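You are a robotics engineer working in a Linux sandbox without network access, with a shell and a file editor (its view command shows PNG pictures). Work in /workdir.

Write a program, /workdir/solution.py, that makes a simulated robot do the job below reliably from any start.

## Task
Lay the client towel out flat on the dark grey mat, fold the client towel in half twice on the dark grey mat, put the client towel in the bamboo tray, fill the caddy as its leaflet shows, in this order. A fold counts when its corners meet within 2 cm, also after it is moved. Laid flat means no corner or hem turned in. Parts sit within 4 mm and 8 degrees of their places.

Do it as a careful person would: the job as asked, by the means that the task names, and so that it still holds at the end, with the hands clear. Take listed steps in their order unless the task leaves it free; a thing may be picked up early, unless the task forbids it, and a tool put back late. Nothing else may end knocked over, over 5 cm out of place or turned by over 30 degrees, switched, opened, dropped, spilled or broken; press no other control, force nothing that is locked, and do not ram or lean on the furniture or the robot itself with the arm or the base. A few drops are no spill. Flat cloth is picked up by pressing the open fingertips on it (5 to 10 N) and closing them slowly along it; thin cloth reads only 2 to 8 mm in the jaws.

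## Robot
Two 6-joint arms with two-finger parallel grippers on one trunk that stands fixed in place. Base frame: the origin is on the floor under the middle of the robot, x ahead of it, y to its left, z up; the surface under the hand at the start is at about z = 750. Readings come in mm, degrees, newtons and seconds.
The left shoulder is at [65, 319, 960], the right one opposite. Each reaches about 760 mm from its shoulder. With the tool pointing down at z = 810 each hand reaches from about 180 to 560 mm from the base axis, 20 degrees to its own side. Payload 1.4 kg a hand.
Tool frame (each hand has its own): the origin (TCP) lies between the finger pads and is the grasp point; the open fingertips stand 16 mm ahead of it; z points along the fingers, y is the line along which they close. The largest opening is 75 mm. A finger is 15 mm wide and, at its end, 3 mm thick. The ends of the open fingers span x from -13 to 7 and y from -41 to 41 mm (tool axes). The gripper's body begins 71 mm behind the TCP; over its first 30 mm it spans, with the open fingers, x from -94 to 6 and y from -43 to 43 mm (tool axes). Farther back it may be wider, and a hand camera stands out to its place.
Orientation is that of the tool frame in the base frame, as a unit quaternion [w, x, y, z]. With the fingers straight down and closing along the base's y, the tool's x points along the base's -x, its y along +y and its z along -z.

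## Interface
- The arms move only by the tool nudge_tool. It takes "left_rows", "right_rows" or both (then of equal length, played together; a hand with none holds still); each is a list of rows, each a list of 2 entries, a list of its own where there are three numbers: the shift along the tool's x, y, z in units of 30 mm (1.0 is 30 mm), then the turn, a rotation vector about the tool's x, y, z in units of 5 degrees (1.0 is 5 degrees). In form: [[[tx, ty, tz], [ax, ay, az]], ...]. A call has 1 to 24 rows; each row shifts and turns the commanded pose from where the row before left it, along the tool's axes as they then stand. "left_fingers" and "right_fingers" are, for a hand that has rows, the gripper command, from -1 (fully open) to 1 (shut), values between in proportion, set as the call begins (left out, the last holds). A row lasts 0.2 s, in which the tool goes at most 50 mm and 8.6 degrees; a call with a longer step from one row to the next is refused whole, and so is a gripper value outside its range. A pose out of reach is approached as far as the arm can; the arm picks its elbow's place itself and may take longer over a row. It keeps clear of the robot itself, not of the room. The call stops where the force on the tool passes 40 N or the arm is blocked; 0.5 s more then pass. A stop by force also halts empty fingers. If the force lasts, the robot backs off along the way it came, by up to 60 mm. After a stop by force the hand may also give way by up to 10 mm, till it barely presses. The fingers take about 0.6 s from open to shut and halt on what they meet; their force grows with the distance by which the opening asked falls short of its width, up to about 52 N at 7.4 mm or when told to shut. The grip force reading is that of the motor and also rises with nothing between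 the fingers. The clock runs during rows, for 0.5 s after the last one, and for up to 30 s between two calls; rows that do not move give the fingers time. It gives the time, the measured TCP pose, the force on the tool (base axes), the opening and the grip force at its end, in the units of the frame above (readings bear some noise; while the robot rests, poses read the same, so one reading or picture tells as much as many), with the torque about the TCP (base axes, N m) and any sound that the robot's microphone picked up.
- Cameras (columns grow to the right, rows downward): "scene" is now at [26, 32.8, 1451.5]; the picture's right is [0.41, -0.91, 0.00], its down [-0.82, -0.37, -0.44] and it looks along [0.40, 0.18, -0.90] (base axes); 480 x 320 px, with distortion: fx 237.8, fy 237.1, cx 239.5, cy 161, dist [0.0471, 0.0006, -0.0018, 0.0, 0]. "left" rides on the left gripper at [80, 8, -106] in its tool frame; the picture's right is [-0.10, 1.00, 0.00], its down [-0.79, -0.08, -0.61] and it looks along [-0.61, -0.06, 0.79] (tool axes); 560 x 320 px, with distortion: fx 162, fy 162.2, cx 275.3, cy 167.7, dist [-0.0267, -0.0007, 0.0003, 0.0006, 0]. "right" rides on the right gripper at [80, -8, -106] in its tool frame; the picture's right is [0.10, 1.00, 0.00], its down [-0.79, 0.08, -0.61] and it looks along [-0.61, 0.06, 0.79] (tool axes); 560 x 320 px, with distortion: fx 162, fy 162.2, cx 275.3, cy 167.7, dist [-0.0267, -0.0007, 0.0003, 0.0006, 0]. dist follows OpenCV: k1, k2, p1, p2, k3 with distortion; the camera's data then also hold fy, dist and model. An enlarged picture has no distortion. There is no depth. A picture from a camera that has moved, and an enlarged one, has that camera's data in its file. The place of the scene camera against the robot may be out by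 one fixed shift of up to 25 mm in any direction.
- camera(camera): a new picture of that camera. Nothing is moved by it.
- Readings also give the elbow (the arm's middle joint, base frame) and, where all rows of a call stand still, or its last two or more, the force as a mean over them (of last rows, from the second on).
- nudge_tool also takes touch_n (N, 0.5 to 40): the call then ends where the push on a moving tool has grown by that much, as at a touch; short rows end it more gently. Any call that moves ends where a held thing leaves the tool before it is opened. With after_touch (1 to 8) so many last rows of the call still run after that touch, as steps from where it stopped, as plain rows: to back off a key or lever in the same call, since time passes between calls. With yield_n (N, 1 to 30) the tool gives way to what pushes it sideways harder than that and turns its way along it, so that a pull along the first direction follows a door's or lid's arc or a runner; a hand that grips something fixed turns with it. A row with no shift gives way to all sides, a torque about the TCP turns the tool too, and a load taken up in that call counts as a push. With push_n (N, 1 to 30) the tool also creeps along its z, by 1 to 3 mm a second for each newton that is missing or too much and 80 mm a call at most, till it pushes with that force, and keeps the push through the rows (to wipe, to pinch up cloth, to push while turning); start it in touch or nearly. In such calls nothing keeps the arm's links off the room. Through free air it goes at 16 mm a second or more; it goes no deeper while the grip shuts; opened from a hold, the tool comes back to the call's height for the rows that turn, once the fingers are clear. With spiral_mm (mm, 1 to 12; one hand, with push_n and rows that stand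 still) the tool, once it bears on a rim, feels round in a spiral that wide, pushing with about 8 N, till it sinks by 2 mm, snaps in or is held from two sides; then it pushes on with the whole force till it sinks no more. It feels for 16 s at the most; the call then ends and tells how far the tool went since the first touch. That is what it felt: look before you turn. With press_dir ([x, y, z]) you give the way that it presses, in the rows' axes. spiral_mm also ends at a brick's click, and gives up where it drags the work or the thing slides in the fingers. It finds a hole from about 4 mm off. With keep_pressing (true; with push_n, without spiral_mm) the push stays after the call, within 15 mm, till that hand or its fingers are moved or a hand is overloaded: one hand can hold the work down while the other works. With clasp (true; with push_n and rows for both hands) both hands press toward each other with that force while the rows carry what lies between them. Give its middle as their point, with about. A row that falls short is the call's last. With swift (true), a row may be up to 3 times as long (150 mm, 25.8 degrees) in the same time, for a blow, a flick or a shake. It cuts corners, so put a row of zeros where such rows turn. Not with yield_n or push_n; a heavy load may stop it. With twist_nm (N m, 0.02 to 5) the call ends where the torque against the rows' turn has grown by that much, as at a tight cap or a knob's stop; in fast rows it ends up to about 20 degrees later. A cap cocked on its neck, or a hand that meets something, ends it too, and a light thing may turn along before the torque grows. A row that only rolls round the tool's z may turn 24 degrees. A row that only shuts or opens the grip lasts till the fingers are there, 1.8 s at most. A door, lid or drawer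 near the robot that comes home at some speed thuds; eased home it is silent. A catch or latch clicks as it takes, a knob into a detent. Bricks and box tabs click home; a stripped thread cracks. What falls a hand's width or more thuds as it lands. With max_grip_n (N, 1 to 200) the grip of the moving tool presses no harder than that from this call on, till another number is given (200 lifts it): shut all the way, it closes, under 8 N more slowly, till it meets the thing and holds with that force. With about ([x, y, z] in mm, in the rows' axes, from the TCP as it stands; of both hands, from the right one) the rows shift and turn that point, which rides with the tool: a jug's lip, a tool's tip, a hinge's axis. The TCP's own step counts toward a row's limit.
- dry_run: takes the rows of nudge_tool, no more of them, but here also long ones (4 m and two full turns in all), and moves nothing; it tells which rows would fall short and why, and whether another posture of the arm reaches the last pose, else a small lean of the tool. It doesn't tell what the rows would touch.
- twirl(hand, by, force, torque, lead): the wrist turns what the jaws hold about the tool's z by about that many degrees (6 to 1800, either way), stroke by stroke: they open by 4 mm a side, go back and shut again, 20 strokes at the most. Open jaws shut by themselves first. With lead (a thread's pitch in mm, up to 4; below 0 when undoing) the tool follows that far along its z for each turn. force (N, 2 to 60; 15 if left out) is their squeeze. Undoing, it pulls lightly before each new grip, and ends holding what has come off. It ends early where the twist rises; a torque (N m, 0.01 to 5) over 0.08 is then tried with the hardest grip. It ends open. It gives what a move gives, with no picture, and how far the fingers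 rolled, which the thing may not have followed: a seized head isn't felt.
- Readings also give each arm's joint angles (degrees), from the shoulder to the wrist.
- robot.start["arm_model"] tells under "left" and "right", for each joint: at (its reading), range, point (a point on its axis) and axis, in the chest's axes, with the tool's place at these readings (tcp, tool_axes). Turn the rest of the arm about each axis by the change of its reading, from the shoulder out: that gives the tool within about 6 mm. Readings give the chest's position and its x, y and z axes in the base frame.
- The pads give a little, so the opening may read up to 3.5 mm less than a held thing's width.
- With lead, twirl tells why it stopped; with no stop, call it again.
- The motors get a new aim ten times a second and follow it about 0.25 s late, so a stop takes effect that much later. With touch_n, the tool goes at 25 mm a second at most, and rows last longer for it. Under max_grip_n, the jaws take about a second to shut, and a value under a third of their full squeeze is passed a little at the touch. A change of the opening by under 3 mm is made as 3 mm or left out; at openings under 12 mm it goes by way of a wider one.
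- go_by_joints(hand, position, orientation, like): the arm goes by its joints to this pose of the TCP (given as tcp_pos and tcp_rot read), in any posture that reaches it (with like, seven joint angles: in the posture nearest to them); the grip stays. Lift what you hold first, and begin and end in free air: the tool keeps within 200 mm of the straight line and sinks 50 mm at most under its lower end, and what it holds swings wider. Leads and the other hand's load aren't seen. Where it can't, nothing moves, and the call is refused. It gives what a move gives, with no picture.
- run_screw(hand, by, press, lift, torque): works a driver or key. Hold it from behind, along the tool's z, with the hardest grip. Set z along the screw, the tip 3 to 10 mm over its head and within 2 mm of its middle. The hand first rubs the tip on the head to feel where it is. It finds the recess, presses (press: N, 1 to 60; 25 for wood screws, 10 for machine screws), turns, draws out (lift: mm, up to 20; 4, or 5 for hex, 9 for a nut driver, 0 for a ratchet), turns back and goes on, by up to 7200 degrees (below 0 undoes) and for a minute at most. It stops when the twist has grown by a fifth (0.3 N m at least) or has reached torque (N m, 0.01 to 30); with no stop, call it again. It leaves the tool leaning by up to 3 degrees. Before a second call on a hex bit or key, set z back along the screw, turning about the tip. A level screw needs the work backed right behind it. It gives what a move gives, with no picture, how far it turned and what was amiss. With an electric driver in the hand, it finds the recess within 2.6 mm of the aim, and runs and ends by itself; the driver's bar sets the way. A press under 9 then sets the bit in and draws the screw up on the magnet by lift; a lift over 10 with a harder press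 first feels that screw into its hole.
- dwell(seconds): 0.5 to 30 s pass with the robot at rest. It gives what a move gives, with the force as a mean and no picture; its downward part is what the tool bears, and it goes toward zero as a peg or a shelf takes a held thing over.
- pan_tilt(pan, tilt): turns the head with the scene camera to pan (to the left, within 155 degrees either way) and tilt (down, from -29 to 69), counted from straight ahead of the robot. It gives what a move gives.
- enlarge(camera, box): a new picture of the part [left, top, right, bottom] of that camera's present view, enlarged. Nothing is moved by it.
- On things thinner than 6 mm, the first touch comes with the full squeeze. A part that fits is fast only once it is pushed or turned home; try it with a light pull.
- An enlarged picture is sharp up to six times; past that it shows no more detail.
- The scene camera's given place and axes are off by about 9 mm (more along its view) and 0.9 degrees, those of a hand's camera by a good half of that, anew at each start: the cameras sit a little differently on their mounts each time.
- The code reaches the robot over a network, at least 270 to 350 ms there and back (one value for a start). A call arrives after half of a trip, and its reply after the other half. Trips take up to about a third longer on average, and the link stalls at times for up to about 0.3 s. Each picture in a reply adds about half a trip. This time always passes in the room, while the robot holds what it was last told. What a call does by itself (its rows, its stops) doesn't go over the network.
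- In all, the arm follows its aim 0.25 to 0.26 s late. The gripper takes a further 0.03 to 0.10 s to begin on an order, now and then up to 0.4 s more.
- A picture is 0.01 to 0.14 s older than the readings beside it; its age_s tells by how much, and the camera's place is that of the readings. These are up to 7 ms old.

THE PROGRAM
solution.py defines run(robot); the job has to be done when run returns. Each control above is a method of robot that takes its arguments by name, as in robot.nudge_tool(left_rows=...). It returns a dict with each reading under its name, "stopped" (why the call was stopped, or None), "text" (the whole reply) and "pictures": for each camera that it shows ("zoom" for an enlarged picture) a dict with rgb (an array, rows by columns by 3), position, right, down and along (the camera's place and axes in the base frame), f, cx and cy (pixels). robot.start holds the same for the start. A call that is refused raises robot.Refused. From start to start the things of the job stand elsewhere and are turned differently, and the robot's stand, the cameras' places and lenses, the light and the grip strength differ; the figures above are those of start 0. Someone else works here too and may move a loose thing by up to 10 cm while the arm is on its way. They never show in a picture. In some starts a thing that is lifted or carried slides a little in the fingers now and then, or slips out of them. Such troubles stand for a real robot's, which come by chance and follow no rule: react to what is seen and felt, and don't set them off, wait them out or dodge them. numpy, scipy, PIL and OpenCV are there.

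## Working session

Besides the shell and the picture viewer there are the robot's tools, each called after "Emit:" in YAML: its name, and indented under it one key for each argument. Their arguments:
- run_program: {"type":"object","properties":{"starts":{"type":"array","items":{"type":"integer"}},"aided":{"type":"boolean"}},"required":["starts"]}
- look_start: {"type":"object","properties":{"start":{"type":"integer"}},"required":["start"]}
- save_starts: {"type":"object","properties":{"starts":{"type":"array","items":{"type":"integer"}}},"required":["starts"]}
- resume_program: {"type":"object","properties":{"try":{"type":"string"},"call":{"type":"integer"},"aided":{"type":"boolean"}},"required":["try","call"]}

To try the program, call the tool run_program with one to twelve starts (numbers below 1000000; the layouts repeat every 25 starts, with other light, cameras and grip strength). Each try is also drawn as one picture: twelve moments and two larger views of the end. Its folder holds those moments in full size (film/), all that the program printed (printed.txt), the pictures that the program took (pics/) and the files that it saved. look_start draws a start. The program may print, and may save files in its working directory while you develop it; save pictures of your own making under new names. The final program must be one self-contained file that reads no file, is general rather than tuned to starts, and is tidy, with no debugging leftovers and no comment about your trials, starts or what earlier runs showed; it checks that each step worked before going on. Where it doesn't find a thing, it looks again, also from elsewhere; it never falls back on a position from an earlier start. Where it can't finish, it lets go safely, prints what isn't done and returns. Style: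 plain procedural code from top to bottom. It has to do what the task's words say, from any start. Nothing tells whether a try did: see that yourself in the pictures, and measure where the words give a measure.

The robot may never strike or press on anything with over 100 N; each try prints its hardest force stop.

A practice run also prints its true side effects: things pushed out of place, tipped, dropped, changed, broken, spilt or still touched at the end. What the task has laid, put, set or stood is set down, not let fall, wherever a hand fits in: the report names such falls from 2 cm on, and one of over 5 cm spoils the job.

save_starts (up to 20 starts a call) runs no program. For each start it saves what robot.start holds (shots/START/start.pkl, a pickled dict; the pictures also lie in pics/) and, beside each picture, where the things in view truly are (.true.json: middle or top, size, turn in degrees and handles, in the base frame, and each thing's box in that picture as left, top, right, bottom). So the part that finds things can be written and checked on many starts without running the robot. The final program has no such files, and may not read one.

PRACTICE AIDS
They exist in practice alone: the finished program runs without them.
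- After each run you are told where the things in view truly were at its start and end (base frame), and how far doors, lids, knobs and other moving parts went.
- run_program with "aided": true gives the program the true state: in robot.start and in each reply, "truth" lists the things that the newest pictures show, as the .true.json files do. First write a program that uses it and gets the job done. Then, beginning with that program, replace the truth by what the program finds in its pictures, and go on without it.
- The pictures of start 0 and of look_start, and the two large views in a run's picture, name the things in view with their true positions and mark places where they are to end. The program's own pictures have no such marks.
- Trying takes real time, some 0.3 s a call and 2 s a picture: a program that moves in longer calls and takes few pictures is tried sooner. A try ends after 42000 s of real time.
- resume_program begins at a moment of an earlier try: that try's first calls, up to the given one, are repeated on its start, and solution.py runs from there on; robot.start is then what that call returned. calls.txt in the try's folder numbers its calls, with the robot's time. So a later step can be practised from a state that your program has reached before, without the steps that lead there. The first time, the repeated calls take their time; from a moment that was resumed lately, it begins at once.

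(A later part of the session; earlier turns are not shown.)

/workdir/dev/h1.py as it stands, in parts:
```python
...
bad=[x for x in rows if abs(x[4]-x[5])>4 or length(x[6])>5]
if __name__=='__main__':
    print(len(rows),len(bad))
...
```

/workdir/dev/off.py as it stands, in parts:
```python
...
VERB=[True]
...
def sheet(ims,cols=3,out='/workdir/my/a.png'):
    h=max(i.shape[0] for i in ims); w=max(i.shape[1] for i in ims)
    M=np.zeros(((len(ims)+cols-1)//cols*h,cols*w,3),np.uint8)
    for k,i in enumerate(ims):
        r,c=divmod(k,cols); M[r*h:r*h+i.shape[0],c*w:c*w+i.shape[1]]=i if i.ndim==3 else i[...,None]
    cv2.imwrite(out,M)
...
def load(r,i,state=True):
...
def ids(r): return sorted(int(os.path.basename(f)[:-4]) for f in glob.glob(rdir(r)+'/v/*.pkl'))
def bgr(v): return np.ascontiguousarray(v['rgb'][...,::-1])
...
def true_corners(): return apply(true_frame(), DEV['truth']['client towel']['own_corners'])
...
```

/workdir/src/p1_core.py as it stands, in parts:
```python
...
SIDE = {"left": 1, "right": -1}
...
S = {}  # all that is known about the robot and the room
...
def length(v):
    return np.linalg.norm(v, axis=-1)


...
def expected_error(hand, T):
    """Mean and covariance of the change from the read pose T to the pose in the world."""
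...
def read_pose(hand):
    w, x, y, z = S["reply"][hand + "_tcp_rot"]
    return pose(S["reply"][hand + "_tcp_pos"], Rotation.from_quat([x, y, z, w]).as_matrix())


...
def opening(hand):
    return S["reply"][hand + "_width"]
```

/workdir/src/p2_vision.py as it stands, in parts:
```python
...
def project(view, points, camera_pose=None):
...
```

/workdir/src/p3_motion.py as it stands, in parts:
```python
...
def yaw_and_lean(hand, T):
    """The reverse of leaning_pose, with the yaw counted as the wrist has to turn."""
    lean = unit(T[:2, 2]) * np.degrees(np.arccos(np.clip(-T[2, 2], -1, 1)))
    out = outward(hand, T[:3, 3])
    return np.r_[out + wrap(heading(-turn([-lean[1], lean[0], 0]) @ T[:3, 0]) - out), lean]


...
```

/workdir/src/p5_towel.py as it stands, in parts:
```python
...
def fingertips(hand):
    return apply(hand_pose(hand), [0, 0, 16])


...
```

```bash
cd /workdir && cat > my/q.py <<'E'
exec(open('dev/off.py').read())
import re
for f in sorted(glob.glob('runs/08[45]*/log.txt')):
    r=f[6:8]+'_'+f.split('start')[1].split('/')[0]; L=open(f).read()
    for m in re.finditer(r'\n(\d+)\|\d+s scoop \[ *([\d.]+) +([\d.]+)\] \[.*?\] (\S+) (\S+) w (\S+)',L):
        i=max(i for i in ids(r) if i<int(m.group(1))); v=load(r,i); print(r,m.groups()[1:],'read x %.0f'%(float(m.group(2))-expected_error('right',v['reading'])[0][0]),'stand %.0f'%S['stand'],end='; ')
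for r,i0 in (('85_196',378),('85_190',158)):
  for i in [i for i in ids(r) if i0-6<i<i0+30][:3]:
    v=load(r,i); print('\n',r,i,v['camera'],S['stand'],S['mat'],[(read_pose(h)[:3,3],yaw_and_lean(h,read_pose(h))) for h in SIDE],end='')
E
python3 my/q.py | sed "s/array//g; s/  */ /g; s/'//g"; grep -h "CORNERS\|GAPS [lr]" runs/085_start{188,192,196,182,195}/log.txt | sed 's/^[0-9|s]* //; s/\.[0-9]*//g; s/  */ /g; s/\[ /[/g; s/CORNERS \(.\)[a-z]* \([0-9]*\) \[[^]]*\]/\1 \2/; s/GAPS [a-z]* \[[^]]*\]/ |/; s/z \[.*\]//' | paste - - | grep "^l" | cut -c1-150
```

```text
84_152 (285.3, 237.8, -4.95, 4.37, 10.8) read x 299 stand -11; 84_154 (308.1, 239.7, -0.98, 3.38, 8.7) read x 294 stand 1; 84_156 (282., 285.2, -9.64, 4.95, 9.1) read x 307 stand -10; 84_158 (274.8, 234.6, -2.84, 2.0, 9.9) read x 311 stand -28; 84_159 (325.6, 123.5, -5.75, 4.58, 8.5) read x 297 stand 26; 84_160 (322.5, 252.3, -1.12, 5.23, 8.6) read x 307 stand 12; 84_161 (278.5, 292.5, -4.08, 5.53, 9.4) read x 304 stand -19; 84_161 (285., 267.2, 0.0, 4.8, 8.6) read x 309 stand -19; 84_174 (304.2, 237.3, -0.56, 4.68, 8.7) read x 308 stand -5; 85_180 (305., 195., 0.0, 1.9, 8.3) read x 301 stand -1; 85_182 (279.5, 246.6, -0.3, 3.84, 8.7) read x 310 stand -27; 85_187 (302.1, 238.4, -2.8, 2.53, 8.2) read x 310 stand -3; 85_188 (297.9, 231.9, 3.27, 6.35, 12.1) read x 320 stand -17; 85_190 (331.9, 235.1, 0.96, 5.2, 8.4) read x 312 stand 18; 85_192 (276.1, 241.5, -6.96, 3.65, 8.4) read x 294 stand -21; 85_193 (281.5, 213.2, -0.45, 2.69, 8.6) read x 305 stand -30; 85_194 (285., 235.3, -4.35, 4.24, 8.8) read x 294 stand -11; 85_195 (331.6, 230.9, -1.7, 1.94, 9.2) read x 311 stand 28; 85_196 (292.1, 208.9, 0.67, 4.67, 8.4) read x 299 stand -9; 
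 85_196 373 right -9.351446018890348 [365. 238. 1.] [(([ 84.2, 638.9, 983.4]), ([88.4, -0.1, 1.1])), (([272. , 220.3, 858.6]), ([-10.7, 10.3, 56.4]))]
 85_196 394 scene -9.351446018890348 [365. 238. 1.] [(([ 84.2, 638.9, 983.4]), ([88.4, -0.1, 1.1])), (([ 295.5, -312.9, 976.1]), ([-4.8, 2.5, -2.2]))]
 85_196 395 scene -9.351446018890348 [365. 238. 1.] [(([ 84.2, 638.9, 983.4]), ([88.4, -0.1, 1.1])), (([ 295.5, -312.9, 976.1]), ([-4.8, 2.5, -2.2]))]
 85_190 154 scene 18.22079991619767 [398. 274. 0.] [(([ 564.3, 392.5, 1082. ]), ([63.5, 29. , 21.1])), (([ 552.8, 49.5, 1071.7]), ([94.9, 39.8, 26.9]))]
 85_190 178 scene 18.22079991619767 [398. 274. 0.] [(([ 25. , 617.8, 983.1]), ([87.9, 0.1, 5.7])), (([ 271.5, -352.4, 975.5]), ([-0.1, 1. , -2.4]))]
 85_190 179 scene 18.22079991619767 [398. 274. 0.] [(([ 25. , 617.8, 983.1]), ([87.9, 0.1, 5.7])), (([ 271.5, -352.4, 975.5]), ([-0.1, 1. , -2.4]))]l 347 [-17 2] [-2 12] [-16 3] [-8 10] gap 18	 | [-9 -6] [-6 18] [10 -13]  max 20
l 368 [-8 1] [5 12 ] [-8 1] gap 18	 | [-9 -5] [2 15] [2 -10]  max 16
l 388 [-12 -4 ] [3 6] [-12 -4 ] [-4 2] gap 19	 | [-9 -5] [-1 9] [6 -5]  max 17
l 623 [-1 -14 ] [6 -3] [-0 -13] [6 -3] gap 14	 | [-8 0] [-11 3] [9 7]  max 18
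l 344 [-15 3] [-4 16] [-15 3] [-5 15] gap 16	 | [-9 -3] [-9 21] [10 -11]  max 23
l 364 [-8 -1] [3 12] [-8 -1] [2 12] gap 18	 | [-8 -3] [-2 16] [4 -6]  max 16
l 384 [-9 -3 ] [4 11] [-8 -2] [4 11] gap 20	 | [-8 -3] [-1 15] [4 -5]  max 17
l 619 [-19 11] [-8 17] [-19 12] gap 22	 | [-8 -1] [-10 20] [12 -16]  max 25
l 639 [-20 3] [-9 8] [-20 3] gap 20	 | [-8 -2] [-13 12] [14 -9]  max 23
l 675 [-10 4] [-2 7] [-10 4] gap 11	 | [-8 -1] [-5 11] [5 -8]  max 15
l 340 [-23 9] [-12 19] [-22 10] [-12 19] gap 24	 | [-12 -3] [-16 24] [12 -17]  max 29
l 361 [-7 2] [2 13] [-7 2] [2 13] gap 15	 | [-12 -3] [-1 16] [-2 -9]  max 16
l 850 [-12 3] [1 16] [-11 4] [1 16] gap 18	 | [-7 -1] [-2 20] [7 -9]  max 20
l 870 [-7 -0] [6 13] [-7 0] [6 13] gap 19	 | [-8 -0] [3 15] [2 -3]  max 18
l 890 [-11 -7] [3 6] [-10 -6] [3 6] gap 19	 | [-8 -0] [-1 8] [6 3]  max 17
l 1121 [-7 0] [-0 7] [-7 0] [-0 7] gap 10	 | [-8 -0] [-4 11] [1 -4]  max 12
l 621 [-17 4] [-7 14] [-16 5] [-8 14] gap 17	 | [-10 -3] [-10 19] [7 -11]  max 21
l 697 [-18 -1] [-12 6] [-18 -1] [-13 6] gap 18	 | [-10 -3] [-17 9] [12 -5]  max 22
l 732 [-5 12] [-4 13] [-4 13] gap 14	 | [-9 -2] [-7 15] [-1 -2]  max 17
l 788 [-20 3] [-0 21] [-20 4] [-13 11] [-1 21] gap 26	 | [-7 -7] [-5 24] [15 -13]  max 25
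l 808 [-14 -4] [4 13] [-14 -4] [-7 2] [3 12] gap 25	 | [-8 -7] [-1 15] [10 -5]  max 24
l 1040 [-1 5] [5 19] [-1 6] [5 18] gap 19	 | [-10 -5] [2 21] [-7 -13]  max 21
l 1060 [-5 -2] [1 11] [-5 -2] [0 11] gap 15	 | [-10 -4] [-3 13] [-2 -5]  max 13
```

```bash
cd /workdir && cat > dev/k4.py <<'E'
exec(open('dev/off.py').read())
import re
VERB[0]=False
cases=[]
for f in sorted(glob.glob('runs/08[045]*/log.txt')):
    r=f[6:8]+'_'+f.split('start')[1].split('/')[0]
    for m in re.finditer(r'CORNERS (\w+) (\d+) \[(.*?)\].*\n.*GAPS \w+ \[(.*?)\] \[(.*?)\] \[(.*?)\] \[(.*?)\] z \[(.*?)\]',open(f).read()):
        a=[np.array(x.split(),float) for x in m.groups()[2:]]
        cases.append((r,int(m.group(2)),m.group(1),a[0],a[1]+a[4],a[5][3]))
if __name__=='__main__':
    ims=[]
    for r,i,h,e,t,z in cases:
        if length(e-t)>17:
            v=load(r,i); m=bgr(v)
            for p,c in ((np.r_[e,773+4*(h=='right')],(0,0,255)),(np.r_[t,750+z],(255,0,0))): cv2.circle(m,tuple(int(x) for x in project(v,p)),4,c)
            cv2.putText(m,'%s %d z%d'%(r,i,z),(3,12),0,.5,(0,0,255)); ims.append(cv2.resize(m,None,fx=.8,fy=.8,interpolation=cv2.INTER_AREA))
    print(len(cases),len(ims)); sheet(ims,4)
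E
python3 dev/k4.py
```

```text
195 13
```

View /workdir/my/a.png

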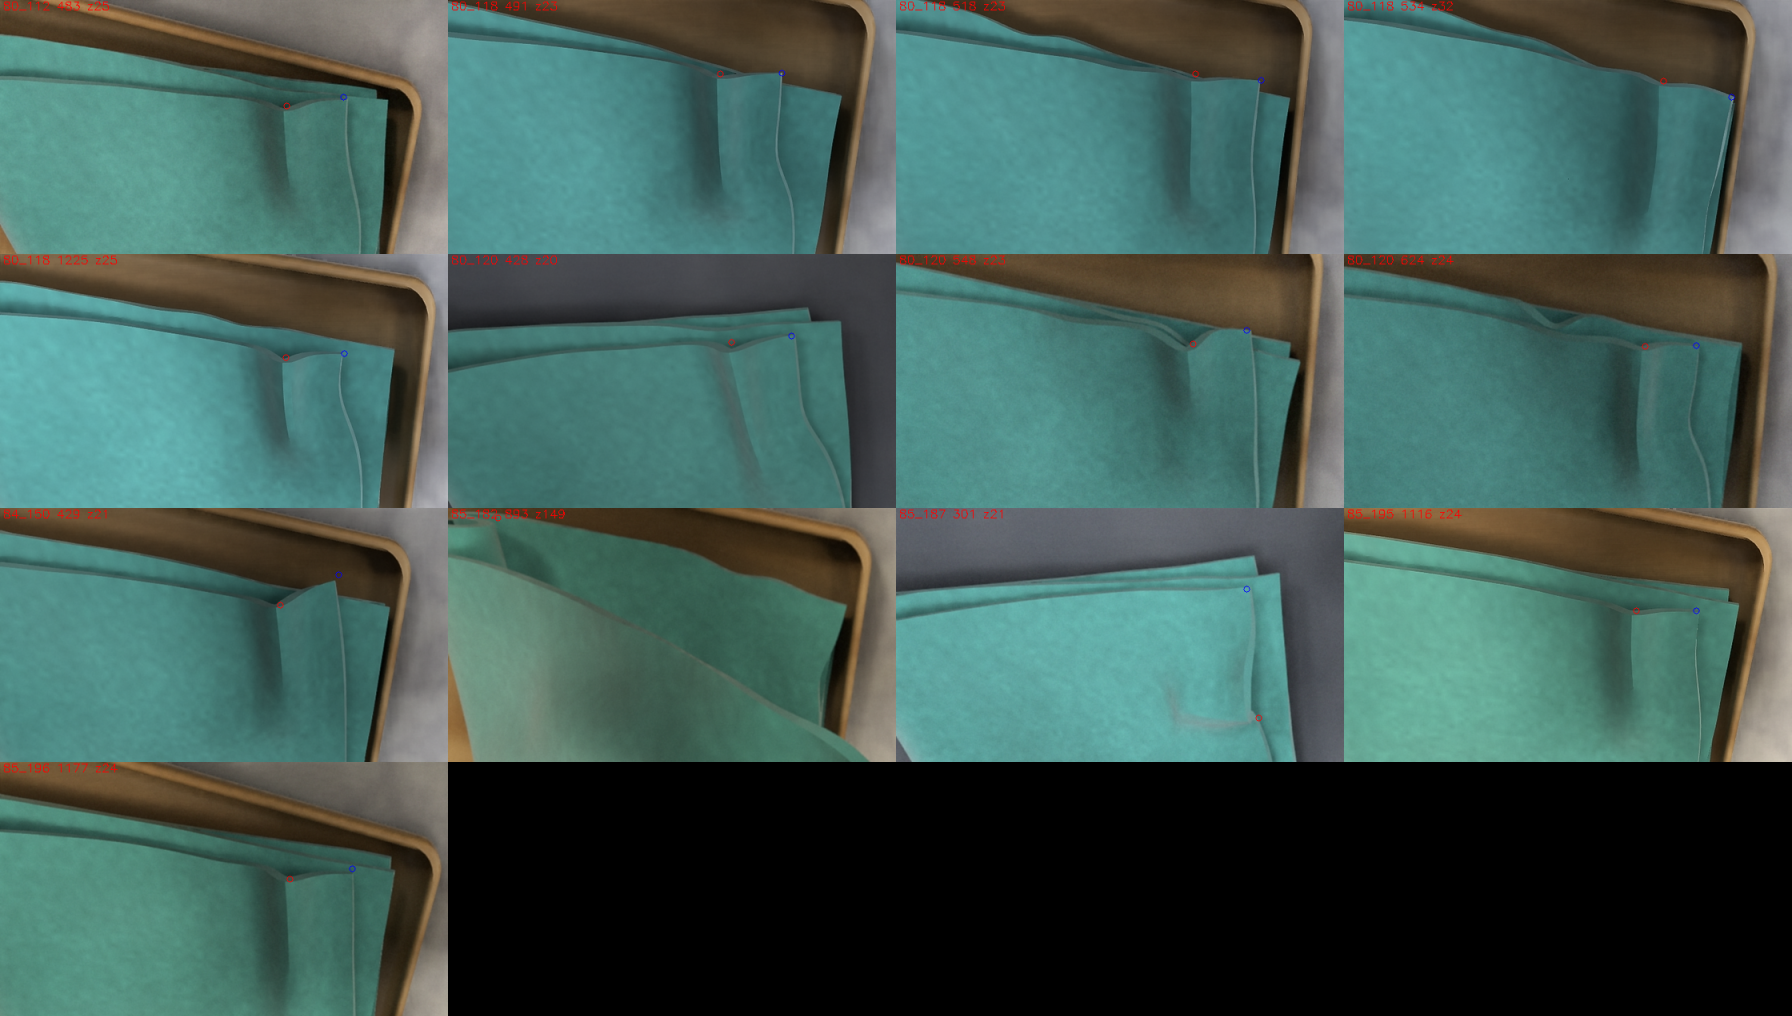

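```bash
cd /workdir && cat > my/q.py <<'E'
exec(open('dev/off.py').read())
ims=[]
for r,I in (('85_182',(862,863,882)),):
  for i in [j for j in ids(r) if 850<j<895]:
    v=load(r,i); m=bgr(v); cv2.putText(m,'%s %d'%(r,i),(3,12),0,.5,(0,0,255)); ims.append(m); print(i,v['camera'],opening('right'),true_corners().round().tolist(),fingertips('right'))
sheet(ims,3)
E
python3 my/q.py; awk -F'|' '$1>850 && $1<895' runs/085_start182/log.txt | grep -v "locate\|wedge" | cut -c1-160;  awk -F'|' '$1>1150' runs/085_start196/log.txt | grep -v "locate\|wedge" | cut -c1-160 | head -12
```

```text
856 right 74.7 [[269.0, -87.0, 768.0], [277.0, -87.0, 762.0], [283.0, -89.0, 757.0], [286.0, -80.0, 778.0]] [303.4 -70.6 894.4]
857 right 74.7 [[269.0, -87.0, 768.0], [277.0, -87.0, 762.0], [283.0, -89.0, 757.0], [286.0, -80.0, 778.0]] [303.4 -70.6 894.4]
860 right 74.7 [[269.0, -87.0, 768.0], [277.0, -87.0, 762.0], [283.0, -89.0, 757.0], [286.0, -80.0, 778.0]] [ 309.7 -109.6  841.8]
875 right 74.3 [[273.0, -92.0, 768.0], [277.0, -95.0, 762.0], [282.0, -95.0, 757.0], [293.0, -113.0, 839.0]] [ 310.5 -111.2  841.9]
892 right 74.7 [[279.0, -88.0, 768.0], [284.0, -92.0, 762.0], [288.0, -92.0, 757.0], [287.0, -72.0, 899.0]] [304.7 -62.7 893.9]
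893 right 74.7 [[279.0, -88.0, 768.0], [284.0, -92.0, 762.0], [288.0, -92.0, 757.0], [287.0, -72.0, 899.0]] [304.7 -62.7 893.9]
857|1813s CORNERS right 857 [284.8 -76.3] [-14.3  -9.5] [-13.5  -8.9] [-14.3  -9.5] [ 6.4 -2.1] gap 21.97
858|1813s GAPS right [283. -89.] [-6.  2.] [-17.  -7.] [3. 9.] z [ 7. 12. 18. 28.] max 18.0
865|1827s pinch right [ 310.8 -109.3  766. ] [0. 0. 0.] [-0.1 -0.  39.6] [ 0.6 -0.5 38.6] shut [-0.4 -0.3 28.4] w 1.7
880|1854s pinch right [ 312.1 -113.   766. ] [0. 0. 0.] [-4.1 -1.5 34.6] [-5.7 -2.  33.6] shut [-6.1 -2.2 28.5] w 3.4
893|1870s CORNERS right 893 [ 260.8 -221.2] [ 19.6 130.9] [ 21.5 133. ] [ 20.6 132.6] gap 134.76
894|1870s GAPS right [288. -92.] [-4.  0.] [ -8. -16.] [-1. 20.] z [  7.  12.  18. 149.] max 20.0
894|1870s TROUBLE the towel's corners are 134 mm apart
1153|2518s TOWEL tray [[264, -122, 763], [267, -120, 769], [267, -140, 777], [272, -122, 757]] open 0.26 top 783.0 sides [ 4. 20. 19.  8.]
1153|2518s SEEN 0.26 [([291, -325], 106), ([427, -297], 102), ([416, -108], 87), ([270, -121], 99)]
1153|2518s FRAME tray [ 350.5 -216.5] [156.6 209.6] 4.69 [ 356.2 -229.    87. ] -9.4
1154|2521s CHECKPOINT tray wall 6000
1157|2522s CORNERS right 1157 [ 267.3 -140.2] [-1.1 14.9] [ 4.5 18.8] [-0.6 15.8] gap 19.35
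1158|2522s GAPS right [ 272. -122.] [-8. -0.] [ 1. 20.] [ -6. -18.] z [ 7. 13. 19. 27.] max 20.0
1164|2537s pinch right [ 295.9 -170.9  766. ] [4.7 0.  0. ] [-1.1 -0.4 21.7] [-1.2 -0.6 20.3] shut [-1.3 -0.6 19.9] w 3.8
1177|2554s CORNERS right 1177 [ 279.4 -151. ] [-13.2  39.6] [-7.6 43.4] [-12.8  40.5] gap 44.01
1178|2554s GAPS right [ 273. -109.] [-9. -0.] [-3. 18.] [ -2. -16.] z [ 7. 13. 20. 24.] max 18.0
1185|2574s pinch right [ 308.  -181.8  766. ] [4.7 0.  0. ] [ 0.1 -0.1 23.5] [ 0.7 -0.9 23.1] shut [ 0.8  0.3 21.3] w 7.0
1201|2602s "right", rim_grip(S["tray"], TABLE_Z + 170, 70, 55), width=75)
RuntimeError: time is up
```

View /workdir/my/a.png

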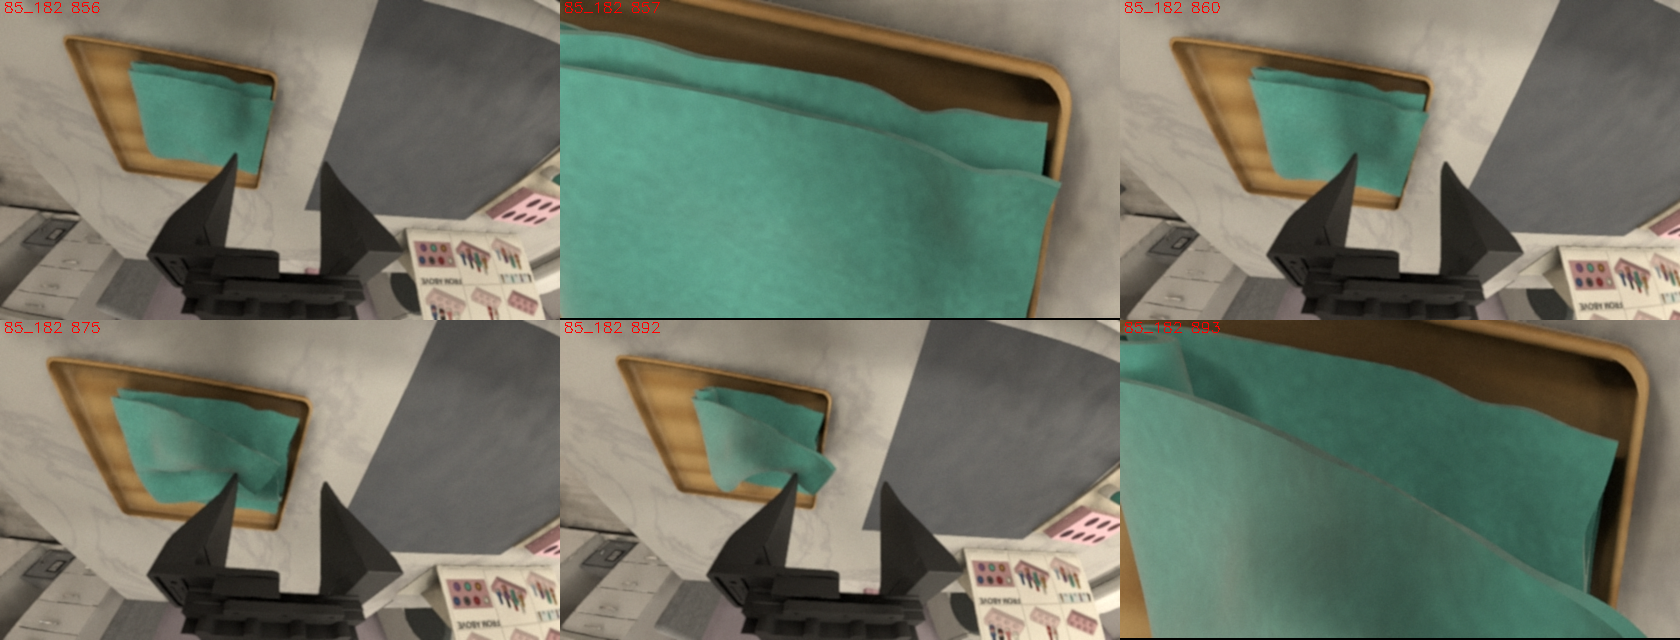

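```bash
cd /workdir && wc -l src/*.py && cat src/p3_motion.py
```

```text
   201 src/p1_core.py
   356 src/p2_vision.py
   293 src/p3_motion.py
    39 src/p4_grip.py
   603 src/p5_towel.py
   260 src/p6_sight.py
   323 src/p7_parts.py
    48 src/p9_main.py
  2123 total

# ---------------------------------------------------------------- moving the arms

def act(control, **arguments):
    try:
        reply = getattr(S["robot"], control)(**arguments)
    except S["robot"].Refused as refusal:
        raise Failed("a call was refused: %s" % refusal)
    if "left_tcp_pos" in reply:
        S["reply"] = reply
    record(control, arguments, reply)  # dev
    return reply


def outward(hand, position):
    """The heading from an arm's foot to a position."""
    return heading(np.asarray(position)[:2] - [60, 300 * SIDE[hand]])


def leaning_pose(point, yaw, lean=(0, 0), ahead=0.0):
    """The tool turned to yaw, its fingertips swung towards the vector lean; point lies ahead of the TCP."""
    R = turn([lean[1], -lean[0], 0]) @ tool_pose(UP, yaw)[:3, :3]
    return pose(point - ahead * R[:, 2], R)


def yaw_and_lean(hand, T):
    """The reverse of leaning_pose, with the yaw counted as the wrist has to turn."""
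    lean = unit(T[:2, 2]) * np.degrees(np.arccos(np.clip(-T[2, 2], -1, 1)))
    out = outward(hand, T[:3, 3])
    return np.r_[out + wrap(heading(-turn([-lean[1], lean[0], 0]) @ T[:3, 0]) - out), lean]


def blend(hand, A, B, share):
    angles = (1 - share) * yaw_and_lean(hand, A) + share * yaw_and_lean(hand, B)
    return leaning_pose((1 - share) * A[:3, 3] + share * B[:3, 3], angles[0], angles[1:])


def in_reach(hand, T, margin=3.0):
    return solve_arm(hand, to_reading(hand, T))[1] > margin


def lean_until(hand, T, good):
    """T, leaning outward about the fingertips as far as it takes to become good."""
    yaw, *lean = yaw_and_lean(hand, T)
    tip = apply(T, [0, 0, 16])
    out = outward(hand, tip)
    for extra in range(85):
        T = leaning_pose(tip, np.clip(yaw, out - 125 + extra, out + 125 - extra), lean + extra * direction(out), 16)
        if good(T):
            return T
    raise Failed("the %s arm cannot reach that far" % hand)


def eased(hand, T):
    error = expected_error(hand, T)[0]
    return lean_until(hand, T, lambda P: solve_arm(hand, offset(P, -error))[1] > 3)


def plan_rows(ways, step, soft):
    """The commanded poses, row by row, that take the hands through their commanded poses together."""
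    aims = {hand: [S["aim"][hand]] for hand in ways}
    for stations in zip(*ways.values()):
        legs = {hand: (aims[hand][-1], T) for hand, T in zip(ways, stations)}
        count = int(max(max(length(B[:3, 3] - A[:3, 3]) / step, length(yaw_and_lean(hand, B) - yaw_and_lean(hand, A)) / 5.5)
                        for hand, (A, B) in legs.items())) + 1
        for hand, (A, B) in legs.items():
            aims[hand] += [lean_until(hand, blend(hand, A, B, (k + 1) / count), lambda T: solve_arm(hand, T)[1] > -0.5)
                           for k in range(count)]
    while soft and max(length(poses[-1][:3, 3] - poses[-2][:3, 3]) for poses in aims.values()) > 0.8:
        for hand, poses in aims.items():
            poses.insert(-1, blend(hand, poses[-2], poses[-1], 0.5))
    return aims


def move(paths, step=30, hold=0, width=None, soft=False, may_return=True, **options):
    """Take one or both hands through poses in the world, if soft with a slow end. Returns whether they met a touch."""
    paths = {hand: path if isinstance(path, list) else [path] for hand, path in paths.items()}
    if min(apply(T, GRIPPER_BODY)[:, 2].min() for path in paths.values() for T in path) < TABLE_Z + 3:
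        raise Failed("the gripper's body would meet the table")
    ways = {hand: [offset(to_reading(hand, T), S["trim"][hand]) for T in path] for hand, path in paths.items()}
    aims = {hand: poses + poses[-1:] * hold for hand, poses in plan_rows(ways, step, soft).items()}
    starts = dict(S["goal"])
    for _ in range(12):
        arguments, played = dict(options), min(25, *map(len, aims.values())) - 1
        if played == 0:
            return False
        for hand, poses in aims.items():
            steps = [np.linalg.inv(A) @ B for A, B in zip(poses, poses[1:played + 1])]
            arguments[hand + "_rows"] = [[(D[:3, 3] / 30).tolist(), (turn_vector(D[:3, :3]) / 5).tolist()] for D in steps]
            if width is not None:
                arguments[hand + "_fingers"] = float(1 - width / 37.5)
        reply = act("nudge_tool", **arguments)
        for hand, poses in aims.items():
            S["aim"][hand], S["goal"][hand] = poses[played], paths[hand][-1]
        if reply["stopped"] or "push_n" in options or "out of reach" in reply["text"]:
            reached = max([follow_stop(hand, poses[:played + 1], bool(reply["stopped"]) or "push_n" in options) for hand, poses in aims.items()])
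            played = min(played, reached + 1) if "out of reach" in reply["text"] else played
            for hand in aims:
                if reply[hand + "_joint angles"][3] < 8:  # the elbow has passed its straight position
                    set_joints(hand)
        if "the other arm" in reply["text"]:
            if may_return:
                move({hand: raised(hand, starts[hand], TABLE_Z + 70) for hand in paths}, may_return=False)
            raise Failed("the arms are in each other's way")
        if reply["stopped"]:
            if "as much as was asked" not in reply["stopped"] and "spiral_mm" not in options:
                raise Failed("a move was stopped: " + reply["stopped"])
            return True
        aims = plan_rows({hand: poses[played + 1:] for hand, poses in aims.items()}, step + 5, False)
    raise Failed("an arm cannot follow its way")


def follow_stop(hand, aims, by_touch):
    """Work out where the commanded pose has ended up when a call did not simply play its rows. Gives the row it got to."""
    here = read_pose(hand)
    row, near = min(((k + round(share), blend(hand, aims[k], aims[k + 1], share)) for k in reversed(range(len(aims) - 1))
                     for share in (1, .75, .5, .25, 0)), key=lambda option: length(difference(option[1], here)))
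    S["aim"][hand] = shifted(near, by_touch * UP * (here[2, 3] - near[2, 3]))
    S["goal"][hand] = to_world(hand, offset(S["aim"][hand], -S["trim"][hand]))
    S["adrift"][hand] = True
    return row


def set_joints(hand):
    """Put the arm, elbow up, exactly where it is meant to be commanded to."""
    x, y, z, w = Rotation.from_matrix(S["aim"][hand][:3, :3]).as_quat()
    act("go_by_joints", hand=hand, position=S["aim"][hand][:3, 3].tolist(), orientation=[w, x, y, z],
        like=np.insert(solve_arm(hand, S["aim"][hand])[0], 2, 0).tolist())
    S["adrift"][hand] = False


def shift(hands, by, **options):
    return move({hand: shifted(S["goal"][hand], by) for hand in hands}, **options)


def settle(hands, tolerance=1.5, tries=3):
    """Trim the commands until the soft joints have really brought the hands to their goals."""
    for _ in range(tries):
        misses = {hand: difference(hand_pose(hand), S["goal"][hand]) for hand in hands}
        off = [hand for hand in hands if length(misses[hand][:3]) > tolerance or length(misses[hand][3:]) > 1.5 * tolerance]
        if not off:
            return
        for hand in off:
            S["trim"][hand] = np.clip(S["trim"][hand] + 0.9 * misses[hand], -TRIM_LIMIT, TRIM_LIMIT)
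        shift(off, 0, hold=1)


def steady(hand):
    """Give a far stretched arm time to stop swinging."""
    for _ in range(3 if S["reply"][hand + "_joint angles"][3] < 72 else 0):
        before = read_pose(hand)
        act("dwell", seconds=0.5)
        if length(difference(before, read_pose(hand))[:3]) < 0.4:
            return
        note("      swinging", difference(before, read_pose(hand))[:3], S["reply"][hand + "_joint angles"])  # dev


def come_down(hand, T, point, tolerance):
    """Bring a point of the tool exactly to its place. The same run-in is repeated, so that friction acts the same each time."""
    for gain in (1, 0.7, 0.5, 0):
        if S["goal"][hand][2, 3] < T[2, 3] + 8:
            move({hand: shifted(T, 12 * UP)}, step=7)
        move({hand: [shifted(T, z * UP) for z in (8, 4, 0)]}, step=14, soft=True)
        steady(hand)
        miss = apply(T, point) - apply(hand_pose(hand), point)
        note("   come", -miss, true_miss())  # dev
        if length(miss * [1, 1, 0.5]) < tolerance:
            return
        if length(miss) > 14:
            raise Failed("something is in the %s hand's way" % hand)
        S["trim"][hand] = np.clip(S["trim"][hand] + gain * difference(hand_pose(hand), T), -TRIM_LIMIT, TRIM_LIMIT)


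def travel(hand, T, width=None, z=TRAVEL_Z):
    """Bring a hand to a pose over everything that stands on the table: up, across and down."""
    start = S["goal"][hand]
    S["trim"][hand] = np.zeros(6)
    if start[2, 3] < z - 1:
        move({hand: raised(hand, start, z)})
    if S["adrift"][hand]:
        set_joints(hand)
    start, above = S["goal"][hand], raised(hand, T, z)
    foot, path = np.array([60, 300 * SIDE[hand]]), []
    for share in np.linspace(0, 1, 2 + int(abs(outward(hand, above[:3, 3]) - outward(hand, start[:3, 3])) / 25))[1:]:
        angle, radius = ((1 - share) * a + share * b for a, b in ([outward(hand, P[:3, 3]) for P in (start, above)],
                                                                  [length(P[:2, 3] - foot) for P in (start, above)]))
        path.append(blend(hand, start, above, share))
        path[-1][:2, 3] = foot + radius * direction(angle)
    move({hand: [eased(hand, P) for P in path + [T]]}, step=42, width=width, soft=True)


def raised(hand, T, z):
    return eased(hand, shifted(T, UP * max(0, z - T[2, 3])))


def drawn_back(T, z):
    """T drawn back along the fingers to a height, so that the hand's camera has T's place in view."""
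    rise = max(0, z - T[2, 3])
    back = -T[:2, 2] * rise / max(-T[2, 2], 0.3)
    return shifted(T, at_height(unit(back) * min(length(back), 70), rise))


def park(hands=("right", "left")):
    """Take the hands out of the scene camera's view of the table."""
    for hand in hands:
        try:
            if length(difference(S["goal"][hand], PARKED[hand])) > 5:
                travel(hand, PARKED[hand])
        except Failed:
            if read_pose(hand)[2, 3] < TRAVEL_Z - 20:
                raise
            S["aim"][hand], S["goal"][hand] = to_reading(hand, PARKED[hand]), PARKED[hand]
            set_joints(hand)


TRIM_LIMIT = np.array([15, 15, 15, 3, 3, 3])
PARKED = {"left": tool_pose([60, 620, 980], 90), "right": tool_pose([290, -330, 980], 0)}


# ---------------------------------------------------------------- looking

def look(camera):
    if camera != "scene":
        steady(camera)
    view = prepare(camera, act("camera", camera=camera)["pictures"][camera])
    keep(view)  # dev
    return view


def zoom(view, points, least=0):
    """An enlarged picture of the part of a view that holds the points."""
    size = np.array(view["rgb"].shape[1::-1])
    pixels = np.clip(project(view, np.reshape(points, (-1, 3))), 0, size)
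    half = size / 2 * np.clip(max((np.ptp(pixels, axis=0) / size).max(), least / size[0]), 1 / 6, 1)
    middle = np.clip((pixels.min(0) + pixels.max(0)) / 2, half, size - half)
    reply = act("enlarge", camera=view["camera"], box=[int(v) for v in np.r_[middle - half, middle + half]])
    close = prepare(view["camera"], reply["pictures"]["zoom"])
    keep(close)  # dev
    return close


def box_around(name, margin):
    points, _, z = RIMS[name]
    return apply(flat_pose(S[name], z), at_height(SQUARE * (points[:, :2].max(0) + margin), 0))


SQUARE = np.array([[-1.0, -1], [1, -1], [1, 1], [-1, 1]])


def survey_table():
    """Find the mat, the tray and the caddy with the scene camera, and correct that camera by them."""
    park()
    for pan, tilt in ((32, 56), (24, 52), (40, 58), (30, 62)):
        act("pan_tilt", pan=pan, tilt=tilt)
        view, scores = look("scene"), []
        for name, yaws, cell, band in (("mat", range(-10, 11), 3, 8), ("tray", range(-90, 90, 3), 3, 6),
                                       ("caddy", range(-180, 180, 4), 2.5, 5)):
            S[name], score = search_flat(view, name, yaws, cell, band)
            scores.append(score)
        note("survey", S["mat"], S["tray"], S["caddy"], np.array(scores) * 100)  # dev
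        if min(scores) > 0.2 and fit_scene_camera([zoom(view, box_around(name, 25)) for name in ("mat", "tray", "caddy")]):
            map_regions(prepare("scene", view))
            return
    raise Failed("the mat, the tray and the caddy were not all found")


def find_again(view, name):
    """Follow the tray or the caddy to where it now stands, with the scene camera."""
    place, score = search_flat(view, name, S[name][2] + np.arange(-60, 61, 4), 2.5, 5)
    note("again", name, S[name], place, score)  # dev
    if score < 0.15:
        raise Failed("the %s is not in sight" % name)
    S[name] = place
    close = zoom(view, box_around(name, 25))
    S[name] = place + fit_edges([close], lambda change: (close["pose"], {name: place + change}),
                                np.diag([5.0, 5, 3]) ** 2, (9, 6, 4, 3))[0]


def calibrate_hand(hand, stations):
    """Take pictures from several poses over the mat to learn the camera's seat and the arm's errors."""
    views, changes = [], []
    for x, y, z, yaw, pitch in stations:
        travel(hand, tool_pose([x, y, z], yaw, pitch), width=75)
        views.append(look(hand))
        changes.append(fit_camera_mount(zoom(views[-1], hand_pose(hand)[:3, 3], least=170), opening(hand)))
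    changes = np.array([change for change in changes if change is not None])
    if len(changes) == 0:
        raise Failed("the %s hand's fingertips do not show" % hand)
    agreeing = max((changes[length(changes - change) < 3] for change in changes), key=len)
    S["mount"][hand] = offset(S["given_mount"][hand], np.median(agreeing, 0))
    views.sort(key=lambda view: -fit_hand(view)[0])
    if sum(locate_hand(view) for view in views) < 150:
        raise Failed("the %s hand could not be located" % hand)
```

```bash
cd /workdir && cat src/p4_grip.py && cat src/p9_main.py
```

```text
# ---------------------------------------------------------------- room for the gripper

def gripper_points(width):
    """Points all over the fingers, the gripper's body, its camera and the wrist, in the tool's frame."""
    levels, backs, thicknesses = np.array(FINGER, float)[::-1].T
    points = [[x, sign * (width / 2 + y), z] for z in range(16, -72, -8) for sign in (1, -1)
              for x in np.linspace(7, np.interp(z, levels, backs), 3 + (16 - z) // 12) for y in (0, np.interp(z, levels, thicknesses))]
    points += [[x, y, z] for x in range(-94, 7, 20) for y in range(-45, 46, 18) for z in (-71, -100, -130)]
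    points += [[x, y, z] for x, z in ((50, -120), (77, -108), (90, -101), (103, -116)) for y in (-19, 0, 19)]
    points += [[*(80 * direction(angle) - [44, 0]), z] for angle in range(0, 360, 20) for z in (-155, -225)]
    return np.array(points)


def obstacles(but=()):
    """All that a hand must not touch, apart from the table: boxes (pose, half sizes), cylinders (pose, radius and half height)."""
    solids = [("stand", pose([S["stand"], 0, 800]), [168, 420, 93]),
              ("board", flat_pose(S["board"], BOARD_Z - 8), [BOARD_SIZE[0] / 2, BOARD_SIZE[1] / 2, 8]),
              ("caddy", flat_pose(S["caddy"], CADDY_Z - 16), [CADDY_SIZE[0] / 2, CADDY_SIZE[1] / 2, 16]),
              ("tray", flat_pose(S["tray"], TABLE_Z), [TRAY_SIZE[0] / 2, TRAY_SIZE[1] / 2, 25])]
    for name, T in S["parts"].items():
        heights, radii = PROFILES[PARTS[name][0]]
        for low, high, radius in ((0, heights[4], radii[:4].max()), (heights[4], heights[-1], radii[4:].max())):
            solids.append((name, T @ pose(UP * (low + high) / 2), [radius, (high - low) / 2]))
    if S["heap"] is not None:
        middle, size, angle = cv2.minAreaRect(S["heap"].astype(np.float32))
        solids.append(("towel", flat_pose([*middle, angle], TABLE_Z), [size[0] / 2 - 10, size[1] / 2 - 10, 60]))
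    return [(T, half) for name, T, half in solids if name not in but]


def clearance(points, solids):
    """The least distance of the points from the solids, negative inside."""
    least = np.inf
    for T, half in solids:
        local = (points - T[:3, 3]) @ T[:3, :3]
        gap = abs(local if len(half) == 3 else np.stack([length(local[..., :2]), local[..., 2]], -1)) - half
        least = np.minimum(least, (length(np.maximum(gap, 0)) + np.minimum(gap.max(-1), 0)).min(-1))
    return least


# ---------------------------------------------------------------- the job

def begin(robot):
    S.clear()
    S.update(robot=robot, reply=robot.start, scene_fix=np.eye(4), placed=set(), in_vain=[], held=None, heap=None)
    for key in ("white", "parts", "error_fit", "sightings", "given_mount", "mount", "aim", "goal", "trim", "adrift"):
        S[key] = {}
    for hand in SIDE:
        S["aim"][hand] = S["goal"][hand] = read_pose(hand)
        S["mount"][hand] = S["given_mount"][hand] = np.linalg.inv(read_pose(hand)) @ given_pose(robot.start["pictures"][hand])
        S["sightings"][hand], S["trim"][hand], S["adrift"][hand] = [], np.zeros(6), True


def get_bearings():
    survey_table()
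    y = S["mat"][1]
    calibrate_hand("left", [(300, y + 50, 920, 0, 0), (380, y + 300, 930, 35, 0), (480, y, 900, 0, 15),
                            (380, y + 80, 900, -70, 0), (380, y - 80, 900, 60, 0)])
    park()
    calibrate_hand("right", [(330, -400, 930, 0, 0), (300, -20, 920, 20, 0), (280, 110, 900, 20, 10), (330, 130, 900, 90, 25)])
    S["stand"] = np.mean([expected_error(hand, tool_pose([280, 200 * side, 800], 0))[0][0] for hand, side in SIDE.items()])
    park()


def run(robot):
    begin(robot)
    undone = ["the towel is not folded in the tray", "the caddy is not filled"]
    try:
        get_bearings()
        clear_mat()
        checkpoint("clear")  # dev
        sight_tray()
        tray_home = S["tray"]
        try:
            fold_towel_into_tray()
            undone.pop(0)
        finally:
            slide_tray(tray_home, 15)
        gaps("home"); checkpoint("home")  # dev
        fill_caddy()
        print("The job is done.")
        gaps("end"); note("DONE")  # dev
    except Failed as trouble:
        back_off(trouble)
        print("Giving up:", " and ".join(undone) + ".")
    with suppress(Failed):
        park()
```

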